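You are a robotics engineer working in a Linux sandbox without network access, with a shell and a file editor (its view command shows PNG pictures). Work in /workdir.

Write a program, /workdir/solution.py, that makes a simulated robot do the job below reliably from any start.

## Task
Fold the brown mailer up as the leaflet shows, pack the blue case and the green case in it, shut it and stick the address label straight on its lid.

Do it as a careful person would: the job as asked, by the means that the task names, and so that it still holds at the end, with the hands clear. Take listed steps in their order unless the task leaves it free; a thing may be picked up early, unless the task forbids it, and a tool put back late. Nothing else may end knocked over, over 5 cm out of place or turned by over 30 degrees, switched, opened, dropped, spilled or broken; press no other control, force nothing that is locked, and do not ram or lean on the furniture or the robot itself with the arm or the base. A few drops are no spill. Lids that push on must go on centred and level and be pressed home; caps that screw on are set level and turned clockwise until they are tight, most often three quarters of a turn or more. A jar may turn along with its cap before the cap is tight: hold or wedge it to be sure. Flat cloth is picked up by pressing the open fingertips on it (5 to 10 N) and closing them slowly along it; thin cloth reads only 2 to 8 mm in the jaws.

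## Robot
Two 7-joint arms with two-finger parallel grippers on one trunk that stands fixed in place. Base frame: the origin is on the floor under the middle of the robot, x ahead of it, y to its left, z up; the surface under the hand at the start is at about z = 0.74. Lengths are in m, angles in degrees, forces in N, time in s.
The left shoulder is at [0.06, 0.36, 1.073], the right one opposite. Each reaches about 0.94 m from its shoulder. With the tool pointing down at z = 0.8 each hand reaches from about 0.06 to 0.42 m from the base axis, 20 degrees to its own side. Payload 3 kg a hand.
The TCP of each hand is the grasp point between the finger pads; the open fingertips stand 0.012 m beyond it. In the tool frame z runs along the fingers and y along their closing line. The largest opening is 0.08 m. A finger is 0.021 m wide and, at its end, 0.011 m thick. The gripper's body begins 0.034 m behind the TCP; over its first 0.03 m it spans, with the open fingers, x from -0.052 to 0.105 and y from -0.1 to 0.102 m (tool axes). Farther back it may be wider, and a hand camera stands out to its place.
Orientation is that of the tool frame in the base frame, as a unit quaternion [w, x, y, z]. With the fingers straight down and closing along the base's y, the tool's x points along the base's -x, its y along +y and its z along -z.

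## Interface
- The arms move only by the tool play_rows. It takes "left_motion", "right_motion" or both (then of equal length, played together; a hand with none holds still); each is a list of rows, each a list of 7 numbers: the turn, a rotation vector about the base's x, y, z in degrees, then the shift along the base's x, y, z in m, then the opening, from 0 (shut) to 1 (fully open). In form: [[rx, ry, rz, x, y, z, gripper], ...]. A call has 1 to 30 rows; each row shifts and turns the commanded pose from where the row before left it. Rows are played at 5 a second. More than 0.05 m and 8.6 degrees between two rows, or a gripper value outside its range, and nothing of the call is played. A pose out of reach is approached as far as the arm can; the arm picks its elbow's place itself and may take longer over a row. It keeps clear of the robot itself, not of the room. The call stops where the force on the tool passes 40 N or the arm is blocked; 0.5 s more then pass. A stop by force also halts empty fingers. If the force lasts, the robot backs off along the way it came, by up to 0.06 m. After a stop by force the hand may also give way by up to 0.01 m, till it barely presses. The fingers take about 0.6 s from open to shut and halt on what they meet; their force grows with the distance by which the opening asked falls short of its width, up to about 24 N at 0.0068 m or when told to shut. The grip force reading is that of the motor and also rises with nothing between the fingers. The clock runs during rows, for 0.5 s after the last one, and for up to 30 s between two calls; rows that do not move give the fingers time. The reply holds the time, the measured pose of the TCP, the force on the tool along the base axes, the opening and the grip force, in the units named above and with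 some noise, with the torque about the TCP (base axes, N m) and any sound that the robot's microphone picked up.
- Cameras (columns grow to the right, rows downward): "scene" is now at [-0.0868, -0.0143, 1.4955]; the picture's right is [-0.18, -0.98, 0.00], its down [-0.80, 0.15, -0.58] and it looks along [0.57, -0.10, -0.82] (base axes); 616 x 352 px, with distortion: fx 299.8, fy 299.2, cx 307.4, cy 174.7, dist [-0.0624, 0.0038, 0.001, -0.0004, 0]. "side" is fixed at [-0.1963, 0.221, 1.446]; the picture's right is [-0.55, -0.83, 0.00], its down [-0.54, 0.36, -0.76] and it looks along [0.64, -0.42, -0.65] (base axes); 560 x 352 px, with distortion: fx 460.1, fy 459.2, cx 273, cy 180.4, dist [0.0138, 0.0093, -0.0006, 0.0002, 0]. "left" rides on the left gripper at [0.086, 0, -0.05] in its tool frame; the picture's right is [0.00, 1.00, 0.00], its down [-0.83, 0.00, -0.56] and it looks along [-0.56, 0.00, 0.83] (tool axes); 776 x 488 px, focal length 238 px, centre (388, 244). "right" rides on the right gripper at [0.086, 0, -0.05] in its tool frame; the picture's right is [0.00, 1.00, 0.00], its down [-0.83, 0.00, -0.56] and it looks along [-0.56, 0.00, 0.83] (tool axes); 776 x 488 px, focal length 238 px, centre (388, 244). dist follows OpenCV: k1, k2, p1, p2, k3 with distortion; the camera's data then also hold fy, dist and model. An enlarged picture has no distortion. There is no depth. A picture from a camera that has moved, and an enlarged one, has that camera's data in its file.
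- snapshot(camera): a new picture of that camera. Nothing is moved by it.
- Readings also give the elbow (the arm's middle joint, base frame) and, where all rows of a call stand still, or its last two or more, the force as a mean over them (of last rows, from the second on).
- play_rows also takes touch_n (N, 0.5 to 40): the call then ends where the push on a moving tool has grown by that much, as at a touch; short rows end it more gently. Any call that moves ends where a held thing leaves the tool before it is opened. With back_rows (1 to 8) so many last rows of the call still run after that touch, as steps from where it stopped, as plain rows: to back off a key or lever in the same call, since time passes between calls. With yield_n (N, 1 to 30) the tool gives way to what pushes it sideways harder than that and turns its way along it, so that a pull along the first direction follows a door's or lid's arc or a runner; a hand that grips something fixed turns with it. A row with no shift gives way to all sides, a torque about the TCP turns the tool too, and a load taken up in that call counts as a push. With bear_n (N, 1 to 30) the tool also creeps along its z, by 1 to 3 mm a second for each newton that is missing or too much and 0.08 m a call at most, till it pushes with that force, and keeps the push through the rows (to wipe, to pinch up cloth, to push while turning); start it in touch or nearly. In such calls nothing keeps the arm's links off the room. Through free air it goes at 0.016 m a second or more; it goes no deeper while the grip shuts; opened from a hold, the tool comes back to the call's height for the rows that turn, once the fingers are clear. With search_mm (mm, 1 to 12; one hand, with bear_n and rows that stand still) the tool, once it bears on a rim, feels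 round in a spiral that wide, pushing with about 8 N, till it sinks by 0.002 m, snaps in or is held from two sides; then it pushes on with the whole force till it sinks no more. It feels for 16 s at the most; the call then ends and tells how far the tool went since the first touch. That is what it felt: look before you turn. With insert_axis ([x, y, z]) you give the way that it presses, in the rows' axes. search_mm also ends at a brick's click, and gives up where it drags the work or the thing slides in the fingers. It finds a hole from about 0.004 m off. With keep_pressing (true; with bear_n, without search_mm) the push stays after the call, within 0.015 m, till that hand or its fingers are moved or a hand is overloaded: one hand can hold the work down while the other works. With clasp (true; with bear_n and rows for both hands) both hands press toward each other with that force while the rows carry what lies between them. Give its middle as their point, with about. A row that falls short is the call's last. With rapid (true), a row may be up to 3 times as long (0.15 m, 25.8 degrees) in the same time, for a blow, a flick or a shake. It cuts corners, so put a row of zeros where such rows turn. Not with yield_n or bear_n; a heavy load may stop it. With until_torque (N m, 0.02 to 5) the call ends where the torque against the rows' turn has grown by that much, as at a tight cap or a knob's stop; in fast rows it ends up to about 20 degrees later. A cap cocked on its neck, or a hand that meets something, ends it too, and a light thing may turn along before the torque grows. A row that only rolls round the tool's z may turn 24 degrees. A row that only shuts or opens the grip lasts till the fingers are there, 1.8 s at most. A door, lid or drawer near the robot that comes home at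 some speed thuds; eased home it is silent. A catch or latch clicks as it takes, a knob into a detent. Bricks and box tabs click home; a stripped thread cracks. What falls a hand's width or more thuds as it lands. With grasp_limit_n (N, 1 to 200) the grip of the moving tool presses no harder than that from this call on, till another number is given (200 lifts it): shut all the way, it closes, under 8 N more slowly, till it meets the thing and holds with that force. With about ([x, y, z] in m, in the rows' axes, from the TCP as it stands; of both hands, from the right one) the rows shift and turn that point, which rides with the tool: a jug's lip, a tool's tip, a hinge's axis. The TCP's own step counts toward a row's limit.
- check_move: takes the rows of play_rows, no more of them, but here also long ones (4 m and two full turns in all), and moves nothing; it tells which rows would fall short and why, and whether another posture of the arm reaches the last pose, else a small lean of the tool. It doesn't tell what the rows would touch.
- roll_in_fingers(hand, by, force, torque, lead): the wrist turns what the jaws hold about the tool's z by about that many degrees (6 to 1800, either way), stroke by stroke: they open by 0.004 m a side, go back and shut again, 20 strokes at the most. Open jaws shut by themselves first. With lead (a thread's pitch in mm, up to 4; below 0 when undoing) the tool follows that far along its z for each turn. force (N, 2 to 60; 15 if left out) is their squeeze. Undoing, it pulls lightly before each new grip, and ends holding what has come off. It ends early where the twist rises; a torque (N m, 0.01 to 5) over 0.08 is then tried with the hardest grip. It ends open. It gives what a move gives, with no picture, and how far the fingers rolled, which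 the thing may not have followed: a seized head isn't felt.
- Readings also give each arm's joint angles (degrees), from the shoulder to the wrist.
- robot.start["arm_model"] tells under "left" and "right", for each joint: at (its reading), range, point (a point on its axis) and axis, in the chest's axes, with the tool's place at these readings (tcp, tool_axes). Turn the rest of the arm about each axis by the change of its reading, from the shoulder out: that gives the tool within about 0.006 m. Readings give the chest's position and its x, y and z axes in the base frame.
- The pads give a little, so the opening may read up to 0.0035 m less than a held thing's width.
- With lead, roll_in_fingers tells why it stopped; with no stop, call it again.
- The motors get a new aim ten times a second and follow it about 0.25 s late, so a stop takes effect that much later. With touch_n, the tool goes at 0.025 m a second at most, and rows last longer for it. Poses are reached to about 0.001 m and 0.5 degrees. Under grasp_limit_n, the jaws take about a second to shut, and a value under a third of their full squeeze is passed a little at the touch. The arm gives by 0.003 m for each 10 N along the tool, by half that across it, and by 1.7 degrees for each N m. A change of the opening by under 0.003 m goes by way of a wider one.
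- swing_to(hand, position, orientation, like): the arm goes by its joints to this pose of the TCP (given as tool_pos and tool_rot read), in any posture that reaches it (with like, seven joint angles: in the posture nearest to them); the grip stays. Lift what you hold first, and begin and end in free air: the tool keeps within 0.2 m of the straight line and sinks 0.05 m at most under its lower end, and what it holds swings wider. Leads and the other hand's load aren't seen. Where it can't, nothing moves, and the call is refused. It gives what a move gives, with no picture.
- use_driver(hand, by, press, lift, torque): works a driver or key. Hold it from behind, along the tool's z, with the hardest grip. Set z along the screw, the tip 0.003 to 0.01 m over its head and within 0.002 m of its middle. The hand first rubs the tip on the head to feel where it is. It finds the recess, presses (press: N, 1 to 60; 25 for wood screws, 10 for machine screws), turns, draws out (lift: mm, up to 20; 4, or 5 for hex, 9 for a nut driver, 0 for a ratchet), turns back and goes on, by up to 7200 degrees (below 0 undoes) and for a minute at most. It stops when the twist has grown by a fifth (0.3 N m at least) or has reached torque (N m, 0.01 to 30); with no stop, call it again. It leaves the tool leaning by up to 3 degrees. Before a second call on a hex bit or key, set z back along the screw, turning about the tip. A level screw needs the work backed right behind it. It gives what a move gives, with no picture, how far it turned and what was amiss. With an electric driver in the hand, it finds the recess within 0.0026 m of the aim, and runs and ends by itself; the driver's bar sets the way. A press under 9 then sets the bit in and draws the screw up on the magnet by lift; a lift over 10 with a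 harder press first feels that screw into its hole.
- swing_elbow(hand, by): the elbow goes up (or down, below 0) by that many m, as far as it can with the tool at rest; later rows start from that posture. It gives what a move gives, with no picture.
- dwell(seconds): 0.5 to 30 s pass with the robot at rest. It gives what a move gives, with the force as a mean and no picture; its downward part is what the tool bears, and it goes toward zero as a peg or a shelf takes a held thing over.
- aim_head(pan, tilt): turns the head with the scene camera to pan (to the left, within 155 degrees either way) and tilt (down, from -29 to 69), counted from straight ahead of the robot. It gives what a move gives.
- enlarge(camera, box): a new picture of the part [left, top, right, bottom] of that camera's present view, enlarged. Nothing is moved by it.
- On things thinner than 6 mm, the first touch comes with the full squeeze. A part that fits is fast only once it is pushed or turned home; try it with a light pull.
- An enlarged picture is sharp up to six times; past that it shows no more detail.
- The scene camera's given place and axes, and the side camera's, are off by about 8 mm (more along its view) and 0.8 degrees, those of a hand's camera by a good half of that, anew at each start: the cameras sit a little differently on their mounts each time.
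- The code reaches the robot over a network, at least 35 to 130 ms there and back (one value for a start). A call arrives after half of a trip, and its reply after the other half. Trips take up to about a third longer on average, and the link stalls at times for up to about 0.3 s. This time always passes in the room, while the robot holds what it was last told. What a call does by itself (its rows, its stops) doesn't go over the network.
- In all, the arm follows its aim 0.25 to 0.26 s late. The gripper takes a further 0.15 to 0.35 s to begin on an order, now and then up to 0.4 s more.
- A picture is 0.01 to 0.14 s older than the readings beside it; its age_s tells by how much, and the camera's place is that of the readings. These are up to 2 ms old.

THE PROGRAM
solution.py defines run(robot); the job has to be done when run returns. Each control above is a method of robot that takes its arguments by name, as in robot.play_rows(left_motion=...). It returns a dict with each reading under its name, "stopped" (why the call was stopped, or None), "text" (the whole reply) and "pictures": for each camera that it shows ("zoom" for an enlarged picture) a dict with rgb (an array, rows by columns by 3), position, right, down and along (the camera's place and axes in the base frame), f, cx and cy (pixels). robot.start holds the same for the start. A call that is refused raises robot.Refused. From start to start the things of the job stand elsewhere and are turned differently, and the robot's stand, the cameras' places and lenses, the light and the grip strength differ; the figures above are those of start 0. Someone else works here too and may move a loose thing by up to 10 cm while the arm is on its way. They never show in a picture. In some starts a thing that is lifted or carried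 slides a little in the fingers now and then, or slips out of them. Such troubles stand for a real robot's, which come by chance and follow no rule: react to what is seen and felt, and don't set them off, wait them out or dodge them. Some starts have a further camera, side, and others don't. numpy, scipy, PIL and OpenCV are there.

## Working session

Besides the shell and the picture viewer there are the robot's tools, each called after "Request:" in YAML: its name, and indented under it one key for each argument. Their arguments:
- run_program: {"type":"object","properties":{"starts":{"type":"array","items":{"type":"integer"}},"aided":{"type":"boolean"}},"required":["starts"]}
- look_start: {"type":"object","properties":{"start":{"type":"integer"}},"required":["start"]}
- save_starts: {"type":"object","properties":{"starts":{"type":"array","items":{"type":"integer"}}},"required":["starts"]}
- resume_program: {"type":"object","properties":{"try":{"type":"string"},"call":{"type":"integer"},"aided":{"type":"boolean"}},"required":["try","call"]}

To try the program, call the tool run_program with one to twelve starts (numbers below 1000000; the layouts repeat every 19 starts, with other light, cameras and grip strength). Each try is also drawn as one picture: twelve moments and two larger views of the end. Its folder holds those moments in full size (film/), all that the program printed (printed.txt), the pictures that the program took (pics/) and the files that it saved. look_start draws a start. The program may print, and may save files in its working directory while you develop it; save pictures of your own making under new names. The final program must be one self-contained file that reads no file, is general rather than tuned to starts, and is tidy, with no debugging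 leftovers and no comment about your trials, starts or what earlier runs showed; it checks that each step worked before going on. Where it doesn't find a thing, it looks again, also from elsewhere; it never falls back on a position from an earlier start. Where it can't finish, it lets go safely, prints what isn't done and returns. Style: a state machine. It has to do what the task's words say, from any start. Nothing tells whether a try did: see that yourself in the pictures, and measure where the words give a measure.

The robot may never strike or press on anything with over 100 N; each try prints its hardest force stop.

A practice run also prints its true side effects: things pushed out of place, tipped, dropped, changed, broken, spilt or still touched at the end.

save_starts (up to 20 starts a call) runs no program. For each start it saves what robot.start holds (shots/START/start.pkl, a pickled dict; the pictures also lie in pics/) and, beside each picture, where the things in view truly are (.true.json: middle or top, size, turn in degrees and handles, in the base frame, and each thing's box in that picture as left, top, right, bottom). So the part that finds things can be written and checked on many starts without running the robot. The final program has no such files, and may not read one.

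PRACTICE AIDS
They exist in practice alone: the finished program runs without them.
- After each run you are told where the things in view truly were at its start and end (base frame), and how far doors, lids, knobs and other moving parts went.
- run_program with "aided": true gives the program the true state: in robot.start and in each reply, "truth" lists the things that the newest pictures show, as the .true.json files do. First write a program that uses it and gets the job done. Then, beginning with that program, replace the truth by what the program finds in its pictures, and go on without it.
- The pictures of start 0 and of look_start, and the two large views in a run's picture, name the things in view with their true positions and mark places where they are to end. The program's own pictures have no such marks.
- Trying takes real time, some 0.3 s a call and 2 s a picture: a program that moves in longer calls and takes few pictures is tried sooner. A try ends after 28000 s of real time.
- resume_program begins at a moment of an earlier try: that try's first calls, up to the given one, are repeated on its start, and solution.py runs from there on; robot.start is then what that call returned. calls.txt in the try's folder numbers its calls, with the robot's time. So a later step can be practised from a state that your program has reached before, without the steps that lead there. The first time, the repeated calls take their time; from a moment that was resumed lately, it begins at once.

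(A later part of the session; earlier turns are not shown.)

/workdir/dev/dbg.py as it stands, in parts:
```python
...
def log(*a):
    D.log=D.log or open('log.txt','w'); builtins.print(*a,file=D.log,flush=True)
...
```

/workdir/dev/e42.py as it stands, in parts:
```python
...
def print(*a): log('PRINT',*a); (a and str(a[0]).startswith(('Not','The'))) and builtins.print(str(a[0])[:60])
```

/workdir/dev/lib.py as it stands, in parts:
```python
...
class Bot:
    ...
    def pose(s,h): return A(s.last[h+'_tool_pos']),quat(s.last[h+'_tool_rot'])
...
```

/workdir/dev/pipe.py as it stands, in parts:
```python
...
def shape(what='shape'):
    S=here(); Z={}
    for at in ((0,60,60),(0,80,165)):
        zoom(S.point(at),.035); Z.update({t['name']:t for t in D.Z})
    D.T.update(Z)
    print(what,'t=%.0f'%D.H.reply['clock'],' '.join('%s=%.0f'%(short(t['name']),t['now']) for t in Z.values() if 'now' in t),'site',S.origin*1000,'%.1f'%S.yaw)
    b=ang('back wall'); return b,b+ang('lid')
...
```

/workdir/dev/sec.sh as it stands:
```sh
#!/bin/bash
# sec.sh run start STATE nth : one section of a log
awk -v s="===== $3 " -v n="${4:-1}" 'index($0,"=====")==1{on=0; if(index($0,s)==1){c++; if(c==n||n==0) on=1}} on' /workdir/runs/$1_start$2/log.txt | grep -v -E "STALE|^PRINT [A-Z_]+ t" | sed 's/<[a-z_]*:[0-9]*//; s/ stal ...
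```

```bash
cd /workdir; for k in 4 9 0 14 2 8 11 16 5 6; do cp -r runs/065_start$k data/; done; cat > dev/sum.sh <<'E'
#!/bin/bash
r=$1; shift; for k in "$@"; do echo "== $k"; grep -E "PRINT|PEEK|walls" /workdir/runs/${r}_start$k/log.txt | grep -v -E "^PRINT (SURVEY|Not done|CLEAR)" | sed 's/^PRINT //; s/; the commanded pose.*//; s/(the readings are from after the stop)//; s/^Trouble [^:]*:/  !/; s/hand was stopped: stopped in//; s/the force on the tool passed its limit at//' | cut -c1-${W:-150}; done
E
chmod +x dev/sum.sh; dev/sum.sh 065 4 0 14 9 16 6
```

```text
== 4
  ! the case is not between the fingers
ARRANGE t138 #150 @357 35 -92 
FRONT_FLAP t182 #183 @357 35 -92 
  ! the front wall slipped off the finger
FRONT_FLAP t208 #201 @361 35 -93 
  ! the front wall slipped off the finger
FRONT_FLAP t238 #224 @363 34 -94 
  ! the front wall stands at only 1 degrees
FRONT_FLAP t266 #242 @363 34 -93 
  ! the front wall slipped off the finger
FRONT_FLAP t293 #260 @364 34 -94 
  ! the front wall slipped off the finger
FRONT_FLAP t319 #278 @364 34 -94 
  ! the front wall slipped off the finger
== 0
  ! the case is not between the fingers
ARRANGE t207 #182 @360 -1 -89 
FRONT_FLAP t255 #220 @368 -1 -92 fw=38
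TUCK_FLAP t283 #241 @363 -3 -90 tuck=8
  ! the tuck flap stands at only 8 degrees
TUCK_FLAP t289 #245 @363 -3 -90 
  ! the left hand was stopped: out of reach
TUCK_FLAP t292 #249 @363 -3 -90 
  ! the left hand was stopped: out of reach
TUCK_FLAP t296 #253 @363 -3 -90 
  ! the left hand was stopped: out of reach
TUCK_FLAP t299 #257 @363 -3 -90 
  ! the left hand was stopped: out of reach
TUCK_FLAP t303 #261 @363 -3 -90 
  ! the left hand was stopped: out of reach
== 14
ARRANGE t135 #118 @360 -21 -90 
FRONT_FLAP t184 #157 @366 -21 -92 fw=38
TUCK_FLAP t212 #178 @362 -22 -90 tuck=6
  ! the tuck flap stands at only 6 degrees
TUCK_FLAP t217 #182 @362 -22 -90 
  ! the left hand was stopped: out of reach
TUCK_FLAP t221 #186 @362 -22 -90 
  ! the left hand was stopped: out of reach
TUCK_FLAP t225 #190 @362 -22 -90 
  ! the left hand was stopped: out of reach
TUCK_FLAP t228 #194 @362 -22 -90 
  ! the left hand was stopped: out of reach
TUCK_FLAP t231 #198 @362 -22 -90 
  ! the left hand was stopped: out of reach
== 9
ARRANGE t91 #80 @423 -129 19 
  ! the left hand was stopped: out of reach
ARRANGE t182 #136 @362 -55 -89 
FRONT_FLAP t230 #173 @368 -56 -90 fw=39
TUCK_FLAP t259 #194 @363 -57 -88 tuck=10
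  ! the tuck flap stands at only 10 degrees
TUCK_FLAP t293 #218 @363 -57 -88 tuck=40
BACK_WALL t363 #270 @363 -58 -88 bw=86 lid=6 lbe=-14 rbe=-14
  walls 84.8 78.2
FRONT_WALL t445 #333 @466 -57 -93 fw=85 bw=78 lfe=-15 rfe=-15
  walls 84.8 78.2
  walls 84.8 78.2
RIGHT_EARS t481 #373 @454 -56 -97 lbe=-10 rfe=91 rbe=94 rlw=8
RIGHT_FLAP t510 #393 @455 -57 -97 rwt=27 riw=6
  PEEK over [74.1 -9.9 61.1] F [-0.2 -0.6  1.5] rbe=94 rwt=80 rfe=91 rlw=7 lbe=-10 riw=15 row=90 lfe=-15
RIGHT_WALL t565 #434 @450 -57 -98 bw=86 row=90 rwt=80 riw=15
  walls 84.8 84.6
  walls 84.8 84.6
LEFT_EARS t660 #523 @467 -128 -88 lfe=90 lbe=91 llw=3 rbe=89 rwt=95 riw=84
LEFT_FLAP t689 #543 @468 -129 -89 lwt=9 liw=25
  PEEK over [74.5 -9.2 61.8] F [0.3 1.2 1.5] rbe=89 liw=78 rwt=95 rfe=89 rlw=5 lbe=91 riw=84 lwt=26 low=90 row=89 lfe=90
LEFT_WALL t729 #572 @468 -129 -89 low=90 lwt=26 liw=78
  cases {(-265.0, 253.0, 8.0, -3, 0), (4.0, -0.0, 11.0, -5, 0)}
  cases {(3.0, 5.0, 27.0, -3, 0), (4.0, -0.0, 11.0, -5, 0)}
PACK t792 #632 @466 -130 -87 lid=-18 lwt=82
LEFT_WING t818 #647 @459 -128 -82 lid=-5 llw=102
RIGHT_WING t855 #687 @456 -131 -85 tuck=-2 lwt=95 liw=85 rlw=94
SQUARE t855 #687 @456 -131 -85 
TUCK t890 #719 @463 -131 -84 lid=-12 tuck=52
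  PEEK down [ 36.4 -21.6  83.4] F [ 0.6 -0.7  4.3] lid=68 rlw=94 rwt=94 fw=85 rfe=89 llw=101 riw=86 tuck=111 lwt=94 row=90 lfe=89
  PEEK pressed [ 37.2 -29.8  77.7] F [-1.  -1.   7.5] lid=92 rwt=93 rlw=94 rfe=89 fw=83 riw=86 tuck=88 lwt=93 low=90 row=90 lfe=89
  walls 83.1 84.3
SHUT t925 #755 @450 -131 -84 lid=92 tuck=88
LABEL t984 #808 @450 -131 -84 bw=91
  label [16.5 -5.8 59. ] 0.0 3
PRESS t1037 #844 @453 -132 -84 bw=88 lid=95 tuck=84
The mailer is folded, packed, shut and labelled.
== 16
ARRANGE t97 #91 @490 -43 -90 
FRONT_FLAP t144 #129 @497 -45 -88 fw=36
TUCK_FLAP t172 #149 @492 -44 -89 tuck=10
  ! the tuck flap stands at only 10 degrees
TUCK_FLAP t206 #173 @491 -44 -90 tuck=40
BACK_WALL t272 #227 @491 -44 -90 bw=123 lid=6 lbe=-12 llw=4 rbe=-12
  walls 84.5 78.1
FRONT_WALL t335 #275 @496 35 -89 fw=84 bw=78 lfe=-14 rfe=-14
  walls 84.5 78.1
  walls 84.5 78.1
RIGHT_EARS t371 #315 @485 34 -93 lbe=-8 rfe=92 rbe=95 rlw=6
RIGHT_FLAP t401 #336 @485 34 -93 rwt=9 riw=25
  PEEK over [74.5 -9.  57.2] F [0.4 1.9 1.1] lfe=-14 lbe=-8 rfe=92 riw=77 row=90 rlw=6 rwt=28 rbe=95
RIGHT_WALL t454 #377 @481 33 -95 bw=86 row=90 rwt=28 riw=77
  walls 84.5 84.3
  walls 84.5 84.4
LEFT_EARS t548 #466 @488 -45 -87 lfe=89 lbe=91 rbe=90 rwt=95 riw=86 rlw=3
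LEFT_FLAP t577 #487 @490 -46 -88 
  ! the side flap did not stay up
LEFT_FLAP t609 #511 @490 -47 -88 lwt=28 liw=6
  PEEK over [ 73.  -10.4  58.6] F [1.  0.3 0.4] low=84 lfe=88 liw=15 lbe=90 rfe=90 riw=84 row=90 rlw=3 lwt=88 rwt=95 rbe=89
LEFT_WALL t646 #539 @490 -47 -88 low=84 lwt=88 liw=15
  cases {(-272.0, 169.0, 8.0, -3, 0), (4.0, 3.0, 11.0, -6, 0)}
  cases {(3.0, 3.0, 27.0, -3, 0), (4.0, 4.0, 11.0, -6, 0)}
PACK t706 #599 @487 -46 -86 lid=-19
LEFT_WING t726 #614 @482 -45 -83 lid=-6 llw=95
RIGHT_WING t764 #654 @479 -48 -87 low=90 lwt=95 liw=84 rlw=95
SQUARE t764 #654 @479 -48 -87 
TUCK t798 #686 @484 -48 -86 lid=-13 tuck=53
  PEEK down [ 35.7 -20.8  84. ] F [ 0.6 -1.7  3.5] lfe=89 rfe=89 llw=94 riw=86 lid=60 row=90 rlw=95 lwt=95 fw=85 rwt=93 tuck=134
SHUT t823 #705 @484 -47 -85 lid=60 tuck=134
  ! the right  row 6 (right hand):  44 N 
  PEEK down [ 35.6 -26.2  83.4] F [-0.7  0.3  0.9] lfe=89 rfe=89 llw=93 riw=86 lid=66 row=90 rlw=94 lwt=94 fw=84 rwt=93 tuck=114
  PEEK pressed [ 36.9 -37.   88.6] F [ 1.7 -2.3  9.5] low=90 lfe=89 rfe=89 llw=93 riw=86 lid=71 row=90 rlw=94 lwt=93 rwt=93 tuck=100
  walls 84.3 91.0
SHUT t877 #763 @434 -52 -84 bw=91 lid=40 tuck=78
  ! the lid stands at only 40 degrees
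SHUT t918 #797 @437 -55 -85 llw=100
  ! the right  row 5 (right hand):  40 N 
  PEEK down [ 35.8 -17.6  81.9] F [ 0.9 -0.8  2.9] lfe=89 rfe=89 riw=93 llw=94 lid=80 row=89 rlw=94 lwt=88 fw=81 rwt=86 tuck=86
  PEEK pressed [ 36.7 -27.   76.3] F [ 1.5 -1.6  6.8] low=89 lfe=89 rfe=89 riw=93 lid=100 row=89 rlw=94 lwt=88 fw=81 rwt=86 tuck=78
  walls 81.0 80.7
SHUT t972 #853 @442 -54 -76 fw=81 bw=81 lid=58 lwt=88 liw=92 llw=94 rwt=86 riw=93
  ! the lid stands at only 58 degrees
  PEEK down [ 35.7 -19.5  89.6] F [ 0.3 -0.9 21.7] low=89 lfe=89 rfe=89 riw=94 lid=95 row=89 rlw=94 lwt=90 fw=82 rwt=86 tuck=10
  PEEK pressed [ 36.1 -28.5  78.8] F [ 2.2 -0.3  7.6] low=90 rfe=89 riw=94 llw=94 lid=90 row=90 rlw=94 lwt=90 rwt=86 tuck=-6 rbe=89
  walls 82.2 82.3
SHUT t1027 #914 @301 -61 -121 lid=90 tuck=-6
LABEL t1085 #949 @301 -61 -121 
  label [ 20.4 -49.6  71. ] -1.0 109
PRESS t1088 #996 @301 -61 -121 
  ! the right hand finds no way to its place
  label [  -3.1  -41.5 -712. ] 0.0 59
PRESS t1153 #1038 @301 -61 -121 
The mailer is folded, packed, shut and labelled.
== 6
ARRANGE t95 #90 @557 -84 -99 
FRONT_FLAP t141 #127 @567 -86 -97 fw=35
TUCK_FLAP t169 #147 @562 -83 -99 tuck=37
BACK_WALL t240 #198 @563 -84 -99 bw=85 lid=6 lbe=-12 rbe=-12
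  walls 84.0 76.6
FRONT_WALL t306 #246 @561 11 -88 fw=84 bw=77 lfe=-13 rfe=-13
  walls 84.0 76.6
  walls 84.0 76.6
RIGHT_EARS t344 #286 @550 10 -93 lbe=-8 rfe=88 rbe=96 rlw=5
RIGHT_FLAP t372 #306 @551 10 -92 rwt=24 riw=9
  PEEK over [ 75.7 -10.3  59.5] F [0.  1.3 1.2] riw=19 row=90 rbe=96 rfe=90 rlw=5 lfe=-12 lbe=-8 rwt=78
RIGHT_WALL t428 #347 @545 9 -94 bw=86 row=90 rwt=78 riw=19
  walls 84.5 84.2
  walls 84.5 84.5
LEFT_EARS t506 #420 @556 -53 -87 lfe=89 lbe=91 rbe=89 rwt=95 riw=84
LEFT_FLAP t535 #440 @558 -54 -88 lwt=27 liw=6
  PEEK over [ 74.2 -10.7  59.7] F [-1.2 -0.   1.6] riw=84 row=90 rbe=89 rfe=89 lwt=86 liw=15 rlw=2 lfe=89 low=84 lbe=91 rwt=95
LEFT_WALL t570 #467 @558 -54 -88 low=84 lwt=86 liw=15
  cases {(2.0, 2.0, 11.0, -4, 0), (-292.0, 238.0, 8.0, -1, 0)}
  cases {(1.0, 2.0, 11.0, -4, 0), (2.0, 1.0, 27.0, -3, 0)}
PACK t632 #527 @558 -55 -89 lid=-18 lwt=90
LEFT_WING t654 #542 @554 -53 -85 lid=-6 llw=94
RIGHT_WING t692 #582 @550 -56 -89 low=90 lwt=95 liw=84 rlw=94
SQUARE t692 #582 @550 -56 -89 
TUCK t725 #614 @555 -55 -88 lid=-12 tuck=49
  PEEK down [ 36.1 -21.9  83.9] F [-0.3  1.   2.5] riw=85 fw=85 row=90 lid=58 rfe=89 tuck=134 lwt=95 llw=93 rlw=94 lfe=89 rwt=94
SHUT t752 #633 @555 -54 -87 lid=58 tuck=134
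  ! the right  row 8 (right hand):  40 N 
  PEEK down [ 37.8 -29.8  82.7] F [0.3 0.1 4.2] riw=85 fw=84 row=90 lid=66 rfe=89 tuck=112 lwt=95 llw=88 rlw=94 lfe=89 rwt=94
  PEEK pressed [ 35.7 -40.2  77.4] F [ 1.2 -0.9  7.4] riw=85 fw=84 row=90 lid=92 rfe=89 tuck=88 lwt=94 llw=89 rlw=94 low=90 rwt=94
  walls 83.8 91.3
SHUT t814 #691 @522 -55 -86 bw=91 lid=76 tuck=98 llw=89
  ! the lid stands at only 76 degrees
SHUT t845 #719 @526 -62 -86 lid=79 llw=96
  ! the right  row 5 (right hand):  44 N 
SHUT t867 #740 @529 -66 -85 bw=84 lid=82 tuck=91
  ! the right  row 2 (right hand):  56 N 
SHUT t890 #760 @536 -70 -83 
  ! the right  row 5 (right hand):  40 N 
SHUT t914 #780 @542 -75 -81 
  ! the right  row 5 (right hand):  40 N 
```

```bash
cd /workdir; W=130 dev/sum.sh 065 2 8 11 5 | grep -v -E "walls|ARRANGE"
```

```text
== 2
  ! the left  row 12 (left hand): the held thing left the tool
FRONT_FLAP t194 #169 @419 -17 -88 fw=36
TUCK_FLAP t224 #191 @414 -16 -89 tuck=10
  ! the tuck flap stands at only 10 degrees
TUCK_FLAP t258 #215 @414 -16 -90 tuck=41
BACK_WALL t296 #250 @415 -15 -90 
  ! the right  row 1 (right hand): the held thing left the tool
BACK_WALL t350 #286 @415 -15 -90 bw=85 lid=4 tuck=2 lbe=-12 rbe=-12
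FRONT_WALL t410 #333 @465 -33 -93 fw=84 bw=81 lfe=-13 rfe=-13
RIGHT_EARS t447 #374 @466 -31 -93 lbe=-8 rfe=91 rbe=92 rlw=6
RIGHT_FLAP t476 #395 @466 -31 -93 rwt=9 riw=25
  PEEK over [74.  -8.9 60.1] F [ 0.7 -1.1  1.2] rfe=93 row=91 lfe=-13 lbe=-8 riw=61 rbe=92 rlw=5 rwt=40
RIGHT_WALL t526 #434 @466 -31 -93 row=91 rwt=40 riw=61
LEFT_EARS t595 #507 @471 -39 -86 lfe=90 lbe=86 llw=4 rwt=91 riw=88
LEFT_FLAP t622 #527 @472 -40 -87 lwt=8 liw=26
  PEEK over [ 75.3 -10.1  60.3] F [-0.7 -0.1  1.4] rfe=90 row=90 lfe=90 low=88 liw=84 rbe=90 riw=86 lbe=89 rlw=4 lwt=21 rwt=94
LEFT_WALL t660 #557 @472 -40 -87 bw=84 low=88 lwt=21 liw=84
  ! the left  row 3 (left hand):  40 N 
  PEEK over [79.  -9.9 61.8] F [6.6 3.2 8.3] rfe=90 row=90 lfe=89 low=69 liw=121 rbe=89 riw=85 lbe=86 rlw=3 lwt=-17 rwt=95
LEFT_WALL t724 #613 @466 -26 -79 low=69 lwt=4 rwt=96 riw=84
  ! the tab did not click home
  PEEK over [77.5 -9.5 62.9] F [ 6.1 -0.  11.3] rfe=89 row=90 lfe=88 low=70 liw=111 rbe=89 riw=84 lbe=87 lwt=-23 rwt=96
LEFT_WALL t780 #661 @463 -22 -77 low=80 lwt=-14 liw=90
  ! the tab did not click home
  PEEK over [75.9 -7.8 58.3] F [4.4 1.2 1.5] rfe=89 row=90 lfe=88 low=71 liw=99 rbe=89 riw=84 lbe=87 lwt=-26 rwt=96
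LEFT_WALL t835 #707 @462 -24 -76 low=65 lwt=-29 liw=98
  ! the tab did not click home
  PEEK over [75.  -9.3 59.4] F [2.9 0.1 0.7] rfe=89 row=90 lfe=90 low=75 liw=105 rbe=89 riw=84 lbe=87 lwt=-39 rwt=96
LEFT_WALL t889 #753 @462 -25 -76 lwt=-34
  ! the tab did not click home
  PEEK over [75.4 -9.7 60. ] F [1.8 1.8 2. ] rfe=89 row=90 lfe=88 low=77 liw=117 rbe=89 riw=84 lbe=88 lwt=-54 rwt=96
LEFT_WALL t944 #799 @461 -25 -75 liw=102
  ! the tab did not click home
== 8
FRONT_FLAP t126 #115 @476 -103 -89 fw=37
TUCK_FLAP t156 #136 @469 -101 -90 tuck=8
  ! the tuck flap stands at only 8 degrees
TUCK_FLAP t190 #160 @469 -101 -91 tuck=40
BACK_WALL t267 #214 @469 -101 -91 bw=86 lid=5 lbe=-13 rbe=-13
FRONT_WALL t331 #261 @477 -36 -89 fw=85 bw=80 lfe=-15 rfe=-15
RIGHT_EARS t369 #301 @466 -36 -94 lbe=-9 rfe=89 rbe=95 rlw=4
RIGHT_FLAP t400 #322 @467 -36 -93 rwt=8 riw=26
  PEEK over [75.2 -8.5 59.8] F [0.5 0.  2.2] rwt=40 riw=63 rfe=93 lfe=-15 lbe=-9 fw=83 rbe=95 row=91
RIGHT_WALL t448 #357 @467 -36 -93 rfe=93 row=91 rwt=40 riw=63
LEFT_EARS t529 #431 @469 -131 -86 bw=70 lfe=89 lbe=94 rfe=90 rbe=90 rwt=94 riw=86
LEFT_FLAP t558 #451 @469 -131 -87 
  ! the side flap did not stay up
LEFT_FLAP t592 #475 @470 -132 -87 lwt=26 liw=8
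  PEEK over [73.7 -9.9 61.1] F [0.4 0.6 0.3] lwt=83 liw=18 low=83 rwt=95 riw=85 rfe=90 lfe=89 rlw=3 lbe=94 rbe=90 row=90
LEFT_WALL t633 #503 @470 -132 -87 low=83 lwt=83 liw=18
  cases {(5.0, -1.0, 11.0, -5, 0), (-293.0, 173.0, 8.0, -3, 0)}
PACK t684 #552 @471 -132 -87 bw=65 lwt=90
  ! the left  row 14 (left hand): the held thing left the tool
PACK t705 #574 @471 -132 -87 
  ! the left  row 10 (left hand): the held thing left the tool
PACK t720 #592 @471 -132 -87 
  ! the left  row 3 (left hand):  55 N 
PACK t747 #620 @470 -133 -88 
  ! the left  row 3 (left hand):  40 N 
PACK t776 #648 @471 -134 -87 
  ! the left  row 3 (left hand):  62 N 
PACK t804 #676 @471 -134 -88 
  ! the left  row 3 (left hand):  40 N 
== 11
FRONT_FLAP t157 #142 @503 -30 -88 fw=36
TUCK_FLAP t190 #164 @498 -29 -90 tuck=7
  ! the tuck flap stands at only 7 degrees
TUCK_FLAP t223 #188 @498 -29 -90 tuck=40
BACK_WALL t295 #242 @498 -29 -90 bw=85 lid=4 lbe=-12 rbe=-12
FRONT_WALL t351 #289 @505 -18 -90 fw=85 lfe=-15 rfe=-15
RIGHT_EARS t386 #329 @483 -9 -98 rfe=89 rbe=17
  ! the right back ear stands at only 17 degrees
RIGHT_EARS t447 #392 @490 -21 -95 lbe=-8 rbe=96 rlw=5
RIGHT_FLAP t474 #412 @491 -21 -94 rwt=29 riw=4
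  PEEK over [75.2 -9.1 59.2] F [1.1 0.9 1. ] rfe=90 rbe=96 fw=83 row=90 lfe=-15 rwt=84 lbe=-8 riw=12
RIGHT_WALL t510 #440 @491 -21 -94 row=90 rwt=84 riw=12
LEFT_EARS t581 #513 @495 -40 -85 fw=88 bw=70 lfe=90 lbe=94 rbe=91 rwt=94 riw=85
LEFT_FLAP t609 #533 @495 -41 -85 
  ! the side flap did not stay up
LEFT_FLAP t638 #556 @495 -41 -85 
  ! the side flap did not stay up
LEFT_FLAP t670 #580 @495 -41 -85 
  ! the side flap did not stay up
LEFT_FLAP t700 #603 @495 -42 -85 
  ! the side flap did not stay up
LEFT_FLAP t729 #626 @495 -42 -85 
  ! the side flap did not stay up
LEFT_FLAP t761 #650 @495 -42 -85 
  ! the side flap did not stay up
== 5
FRONT_FLAP t167 #165 @372 -24 -91 fw=38
TUCK_FLAP t195 #186 @366 -25 -89 tuck=7
  ! the tuck flap stands at only 7 degrees
TUCK_FLAP t227 #209 @366 -25 -89 tuck=41
BACK_WALL t228 #210 @366 -25 -89 
  ! the right hand was stopped: out of reach
BACK_WALL t301 #270 @367 -25 -89 bw=85 lid=3 lbe=-13 rbe=-13
FRONT_WALL t378 #333 @469 -52 -92 fw=84 bw=79 lfe=-13 rfe=-13
RIGHT_EARS t412 #373 @457 -51 -96 lbe=-9 rfe=87 rbe=95 rlw=4
RIGHT_FLAP t440 #394 @458 -51 -96 rwt=9 riw=24
  PEEK over [76.  -8.9 60.8] F [0.7 0.2 2.7] rbe=95 rlw=4 rwt=36 rfe=90 riw=68 lfe=-13 lbe=-9 row=90
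RIGHT_WALL t514 #452 @453 -54 -98 bw=86 lid=8 low=6 lwt=4 rbe=88 row=68 rwt=3 riw=76
  ! the tab did not click home
  PEEK over [78.6 -9.1 63.5] F [ 7.2  0.6 12.4] rbe=88 rlw=3 rwt=-10 rfe=87 riw=83 lfe=-13 lbe=-9 row=68
RIGHT_WALL t566 #497 @454 -53 -98 row=65
  ! the tab did not click home
  PEEK over [78.2 -8.2 62.5] F [6.2 0.6 8.8] rbe=86 rlw=3 rwt=-10 rfe=86 riw=84 lfe=-13 lbe=-9 row=68
RIGHT_WALL t622 #543 @454 -53 -98 
  ! the tab did not click home
  PEEK over [76.4 -7.2 62.6] F [ 9.4  1.1 12. ] rbe=87 rlw=3 rwt=-15 rfe=86 riw=87 lfe=-13 lbe=-9 row=70
RIGHT_WALL t677 #589 @455 -52 -97 
  ! the tab did not click home
  PEEK over [78.6 -8.2 64.2] F [ 8.3  1.2 13.7] rbe=87 rlw=3 rwt=-14 rfe=87 riw=86 lfe=-13 lbe=-9 row=70
RIGHT_WALL t733 #635 @456 -53 -97 riw=80
  ! the tab did not click home
  PEEK over [77.5 -8.8 63.3] F [ 7.9  2.2 14.2] rbe=87 rlw=3 rwt=-13 rfe=87 riw=87 lfe=-13 lbe=-10 row=69
RIGHT_WALL t787 #681 @456 -53 -97 
  ! the tab did not click home
```

```bash
cd /workdir; dev/sec.sh 065 6 SHUT 1 170 | tail -22;  dev/sec.sh 065 9 SHUT 1 170 | tail -24; ls runs/065_start6/pics | grep png | awk 'NR>470 && NR<530' | tr '\n' ' '; cat dev/mont.py
```

```text
===== SHUT call 614
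615 t727 rise:451 R p[ 34  22 255] F[1 1 0] w52.3
616 t730 swing:226 R p[ 36  58 252] F[-1  0  0] w52.3 q[-11  40  47  84 -15  90 -55]
617 t731 travel:460 R p[ 36  56 242] F[0 0 1] w52.3
   look 555 -54 yaw -87.0 tilt 0 fw=85 bw=84 lid=-12 tuck=49 lfe=89 lbe=89 low=90 lwt=95 liw=84 llw=93 rfe=89 rbe=89 row=90 rwt=94 riw=85 rlw=94
621 t733 tip_lid:828 R p[ 38 107 178] F[ 1  0 -1] w52.3
622 t736 tip_lid:829 R p[ 36  15 149] F[0 1 1] w52.3
623 t738 tip_lid:830 R p[ 36  17 136] F[ 1 -1  4] w52.5
624 t740 tip_lid:831 R p[ 36  11 127] F[0 1 5] w31.1
625 t741 let_go:518 L p[-118  -35   92] F[ 0  1 -1] w0.0
626 t745 tuck_in:836 R p[ 36 -16  99] F[ 0 -1  4] w31.1
627 t746 tuck_in:837 R p[ 36 -22  84] F[0 1 2] w31.5
  PEEK down [ 36.1 -21.9  83.9] F [-0.3  1.   2.5] riw=85 fw=85 row=90 lid=58 rfe=89 tuck=134 lwt=95 llw=93 rlw=94 lfe=89 rwt=94
632 t750 tuck_in:839 R p[ 37 -29  95] F[ 2  4 20] w59.8
633 t752 tuck_in:841 L p[-118  -35   91] F[ 0 -1  0] w0.0 q[ -7  33  23 130  94  58  19] R p[ 36 -25 101] F[1 1 1] w51.5 q[-12  27  39 129 -36  31 -38] right joints allow
PRINT Trouble shutting the lid: the right hand was stopped: stopped in row 8 (right hand): the force on the tool passed its limit at 40 N 
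634 t754 draw_off:482 L p[-118  -35   92] F[-1  0  0] w8.0
635 t755 draw_off:482 L p[-167  -33  105] F[ 0 -1  1] w8.0
636 t757 draw_off:482 L p[-167  -34  135] F[-1  1  0] w8.0
637 t763 draw_off:482 R p[ 36 -25 101] F[-1  0  1] w60.3
638 t764 draw_off:482 R p[ 35 -28 151] F[1 0 1] w60.2
639 t766 draw_off:482 R p[ 34 -29 180] F[-1  0  1] w60.2
===== SHUT call 719
720 t892 rise:451 R p[ 33  17 257] F[-1  0  1] w52.1
721 t896 swing:226 R p[ 36  57 252] F[ 0 -1  0] w52.1 q[-23  17  47 113  -4  80 -69]
722 t897 travel:460 R p[ 35  56 241] F[ 0 -1  0] w52.1
   look 462 -130 yaw -84.0 tilt 0 fw=85 bw=84 lid=-12 tuck=52 lfe=89 lbe=89 low=90 lwt=95 liw=85 llw=101 rfe=89 rbe=89 row=90 rwt=94 riw=85 rlw=94
726 t898 tip_lid:828 R p[ 35 106 178] F[ 0 -1  0] w52.1
727 t902 tip_lid:829 R p[ 36  16 143] F[0 0 2] w52.1
728 t904 tip_lid:830 R p[ 37  16 135] F[-1 -2  3] w52.0
729 t906 tip_lid:831 L p[-78 -36  71] F[ 2  3 22] w0.0 q[ 15  33  21 134 124  57   5] R p[ 35   6 126] F[-2 -1  2] w45.6 q[-18   8  41 149 -22  20 -55] right joints allow
730 t907 tip_lid:831 R p[ 36   9 125] F[  1 -11  12] w32.7
731 t908 let_go:518 L p[-120  -39   92] F[ 0 -1  0] w0.0
732 t912 tuck_in:836 R p[ 36 -16  96] F[1 0 1] w31.3
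733 t914 tuck_in:837 R p[ 36 -22  83] F[ 1 -1  4] w31.4
  PEEK down [ 36.4 -21.6  83.4] F [ 0.6 -0.7  4.3] lid=68 rlw=94 rwt=94 fw=85 rfe=89 llw=101 riw=86 tuck=111 lwt=94 row=90 lfe=89
738 t917 tuck_in:839 R p[ 35 -33  83] F[0 0 2] w52.3
739 t920 tuck_in:841 R p[ 36 -29  80] F[ 0 -1  5] w51.7
740 t922 bear:437 R p[ 37 -30  78] F[-1 -1  8] w51.7
  PEEK pressed [ 37.2 -29.8  77.7] F [-1.  -1.   7.5] lid=92 rwt=93 rlw=94 rfe=89 fw=83 riw=86 tuck=88 lwt=93 low=90 row=90 lfe=89
745 t924 tuck_in:845 R p[ 36 -29  90] F[0 1 1] w51.8
746 t925 tuck_in:846 R p[ 37 -31 152] F[ 0  1 -2] w51.8
   look 450 -131 yaw -84.0 tilt 0 fw=83 bw=84 lid=92 tuck=88 lfe=89 lbe=89 low=90 lwt=93 liw=86 llw=101 rfe=89 rbe=89 row=90 rwt=93 riw=86 rlw=94
  walls 83.1 84.3
import sys,glob,os,cv2,numpy as np
# usage: mont.py rundir [cols] [scale] [first:last] [pattern]
d=sys.argv[1]
if not os.path.isdir(d): d=sorted(glob.glob('/workdir/runs/'+('*' if d=='last' else d+'*')),key=lambda p:(int(os.path.basename(p).split('_')[0])))[-1]
cols=int(sys.argv[2]) if len(sys.argv)>2 else 3
sc=float(sys.argv[3]) if len(sys.argv)>3 else 1
fs=sorted([f for f in glob.glob(d+'/pics/*'+(sys.argv[5] if len(sys.argv)>5 else '')+'*.png') if not os.path.basename(f).startswith('000_')],key=lambda f:int(os.path.basename(f).split('_')[0]))
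if len(sys.argv)>4: fs=eval('fs[%s]'%sys.argv[4]) if ':' in sys.argv[4] else [fs[int(i)] for i in sys.argv[4].split(',') if i]
w,h=int(616*sc),int(370*sc)
W=np.zeros((h*((len(fs)+cols-1)//cols),w*cols,3),np.uint8)
for j,f in enumerate(fs):
    i=cv2.imread(f); k=min(w/i.shape[1],h/i.shape[0]); i=cv2.resize(i,None,fx=k,fy=k,interpolation=cv2.INTER_AREA if k<1 else cv2.INTER_CUBIC)[:h,:w]
    i=np.clip(255*(i/max(60,np.percentile(i,99)))**0.8,0,255).astype(np.uint8)
    cv2.putText(i,os.path.basename(f)[:-4],(3,14),0,0.5,(0,255,255),1)
    W[(j//cols)*h:(j//cols)*h+i.shape[0],(j%cols)*w:(j%cols)*w+i.shape[1]]=i
cv2.imwrite('/tmp/m.png',W); print(d,len(fs))
```

```bash
cd /workdir; cat > dev/pv.py <<'E'
"""pv.py run start first last [cams] [cols] [scale]: montage of the pictures of these calls"""
import sys,glob,os,cv2,numpy as np
r,k,a,b=sys.argv[1:5]; cams=(sys.argv[5] if len(sys.argv)>5 else 'left,right,zoom').split(','); cols=int(sys.argv[6]) if len(sys.argv)>6 else 3; sc=float(sys.argv[7]) if len(sys.argv)>7 else .75
fs=sorted((int(os.path.basename(f).split('_')[0]),f) for f in glob.glob(f'/workdir/data/{r}_start{k}/pics/*.png'))
fs=[f for n,f in fs if int(a)<=n<=int(b) and any(c in os.path.basename(f) for c in cams)]
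w,h=int(616*sc),int(387*sc); W=np.zeros((h*((len(fs)+cols-1)//cols),w*cols,3),np.uint8)
for j,f in enumerate(fs):
    i=cv2.imread(f); k=min(w/i.shape[1],h/i.shape[0]); i=cv2.resize(i,None,fx=k,fy=k,interpolation=cv2.INTER_AREA if k<1 else cv2.INTER_CUBIC)[:h,:w]
    i=np.clip(255*(i/max(60,np.percentile(i,99)))**0.8,0,255).astype(np.uint8); cv2.putText(i,os.path.basename(f)[:-4],(3,14),0,0.5,(0,255,255),1)
    W[(j//cols)*h:(j//cols)*h+i.shape[0],(j%cols)*w:(j%cols)*w+i.shape[1]]=i
cv2.imwrite('/tmp/m.png',W); print(len(fs),W.shape)
E
python dev/pv.py 065 6 618 631 left,right,zoom 3 .8; grep -n "628\|629\|630\|631" runs/065_start6/calls.txt | head -5 | cut -c1-150
```

```text
6 (618, 1476, 3)
523:523 629.3 s play_rows
628:628 746.6 s enlarge
629:629 746.7 s enlarge
630:630 746.8 s enlarge
631:631 746.9 s enlarge
```

View /tmp/m.png

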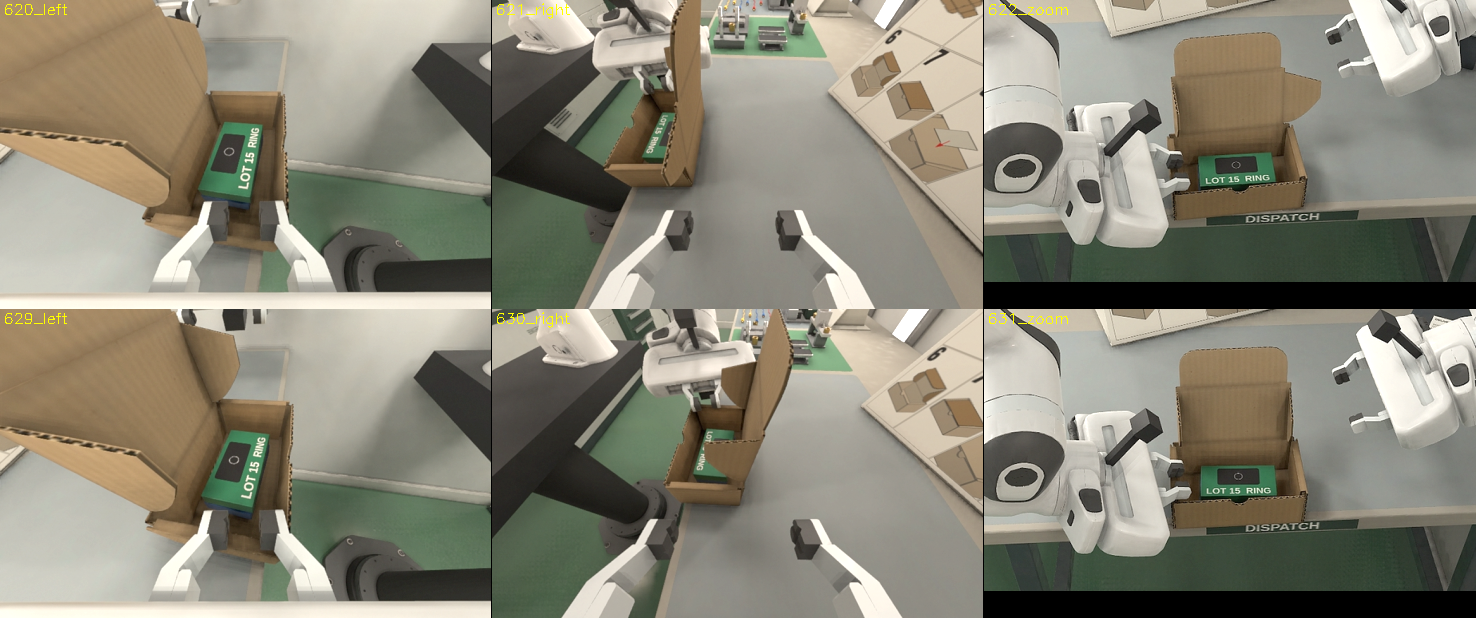

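```bash
cd /workdir/data/065_start6; ls pics | grep png | head -24 | tr '\n' ' '; echo; head -24 calls.txt | tr '\n' ';'; echo; ls pics | grep png | sort -n | tail -2; tail -1 calls.txt; ls pics | grep -c png; grep -c -E "snapshot|enlarge" calls.txt;  ls pics | sed -n 12,18p; cat pics/$(ls pics | grep zoom.json | head -1)
```

```text
000_left.png 000_right.png 000_scene.png 000_side.png 006_left.png 007_right.png 008_scene.png 009_left.png 010_zoom.png 011_left.png 012_zoom.png 016_left.png 017_zoom.png 019_left.png 020_zoom.png 022_left.png 023_zoom.png 034_left.png 035_zoom.png 036_left.png 037_zoom.png 038_left.png 039_zoom.png 043_left.png 
1 1.0 s play_rows;2 3.5 s swing_to;3 4.6 s play_rows;4 6.7 s swing_to;5 6.8 s snapshot;6 6.9 s snapshot;7 7.0 s snapshot;8 7.1 s snapshot;9 7.2 s enlarge;10 7.9 s snapshot;11 8.0 s enlarge;12 9.4 s play_rows;13 14.1 s swing_to;14 14.2 s snapshot;15 14.3 s enlarge;16 15.1 s play_rows;17 15.2 s snapshot;18 15.3 s enlarge;19 16.5 s play_rows;20 16.6 s snapshot;21 16.7 s enlarge;22 17.9 s play_rows;23 19.1 s play_rows;24 20.8 s play_rows;
832_right.png
833_zoom.png
788 929.5 s swing_to
331
327
007_right.png
008_scene.json
008_scene.png
009_left.json
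009_left.png
010_zoom.json
010_zoom.png
{"position": [-0.0745, -0.005, 1.5112], "right": [-0.0563, -0.9984, 0.0001], "down": [-0.6936, 0.039, -0.7193], "along": [0.7182, -0.0405, -0.6947], "f": 768.1, "cx": 420.7, "cy": 106.8, "age_s": 0.104}
```

```bash
cd /workdir; cat > dev/data.py <<'E'
import glob,os,json,pickle,cv2,numpy as np
def files(d):
    """call number -> picture file"""
    calls=[int(l.split()[0]) for l in open(d+'/calls.txt') if l.split()[-1] in('snapshot','enlarge')]
    fs=sorted((int(os.path.basename(f).split('_')[0]),f) for f in glob.glob(d+'/pics/*.png')); fs=[f for n,f in fs if n]
    assert len(fs)==len(calls),(d,len(fs),len(calls)); return dict(zip(calls,fs))
def load(f):
    j=json.load(open(f[:-4]+'.json')); j={k:np.array(v) if isinstance(v,list) else v for k,v in j.items()}; j['rgb']=cv2.imread(f)[:,:,::-1].copy(); return j
E
python - <<'E'
s=open('/workdir/dev/pv.py').read()
s=s.replace("fs=sorted((int(os.path.basename(f).split('_')[0]),f) for f in glob.glob(f'/workdir/data/{r}_start{k}/pics/*.png'))","from data import files\nF=files(f'/workdir/data/{r}_start{k}'); fs=sorted(F.items()); N={f:n for n,f in fs}").replace("os.path.basename(f)[:-4],(3,14)","'%d %s'%(N[f],f.split('_')[-1][:-4]),(3,14)")
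open('/workdir/dev/pv.py','w').write(s)
E
python dev/pv.py 065 6 618 646 left,right,zoom 3 .8
```

```text
10 (1236, 1476, 3)
```

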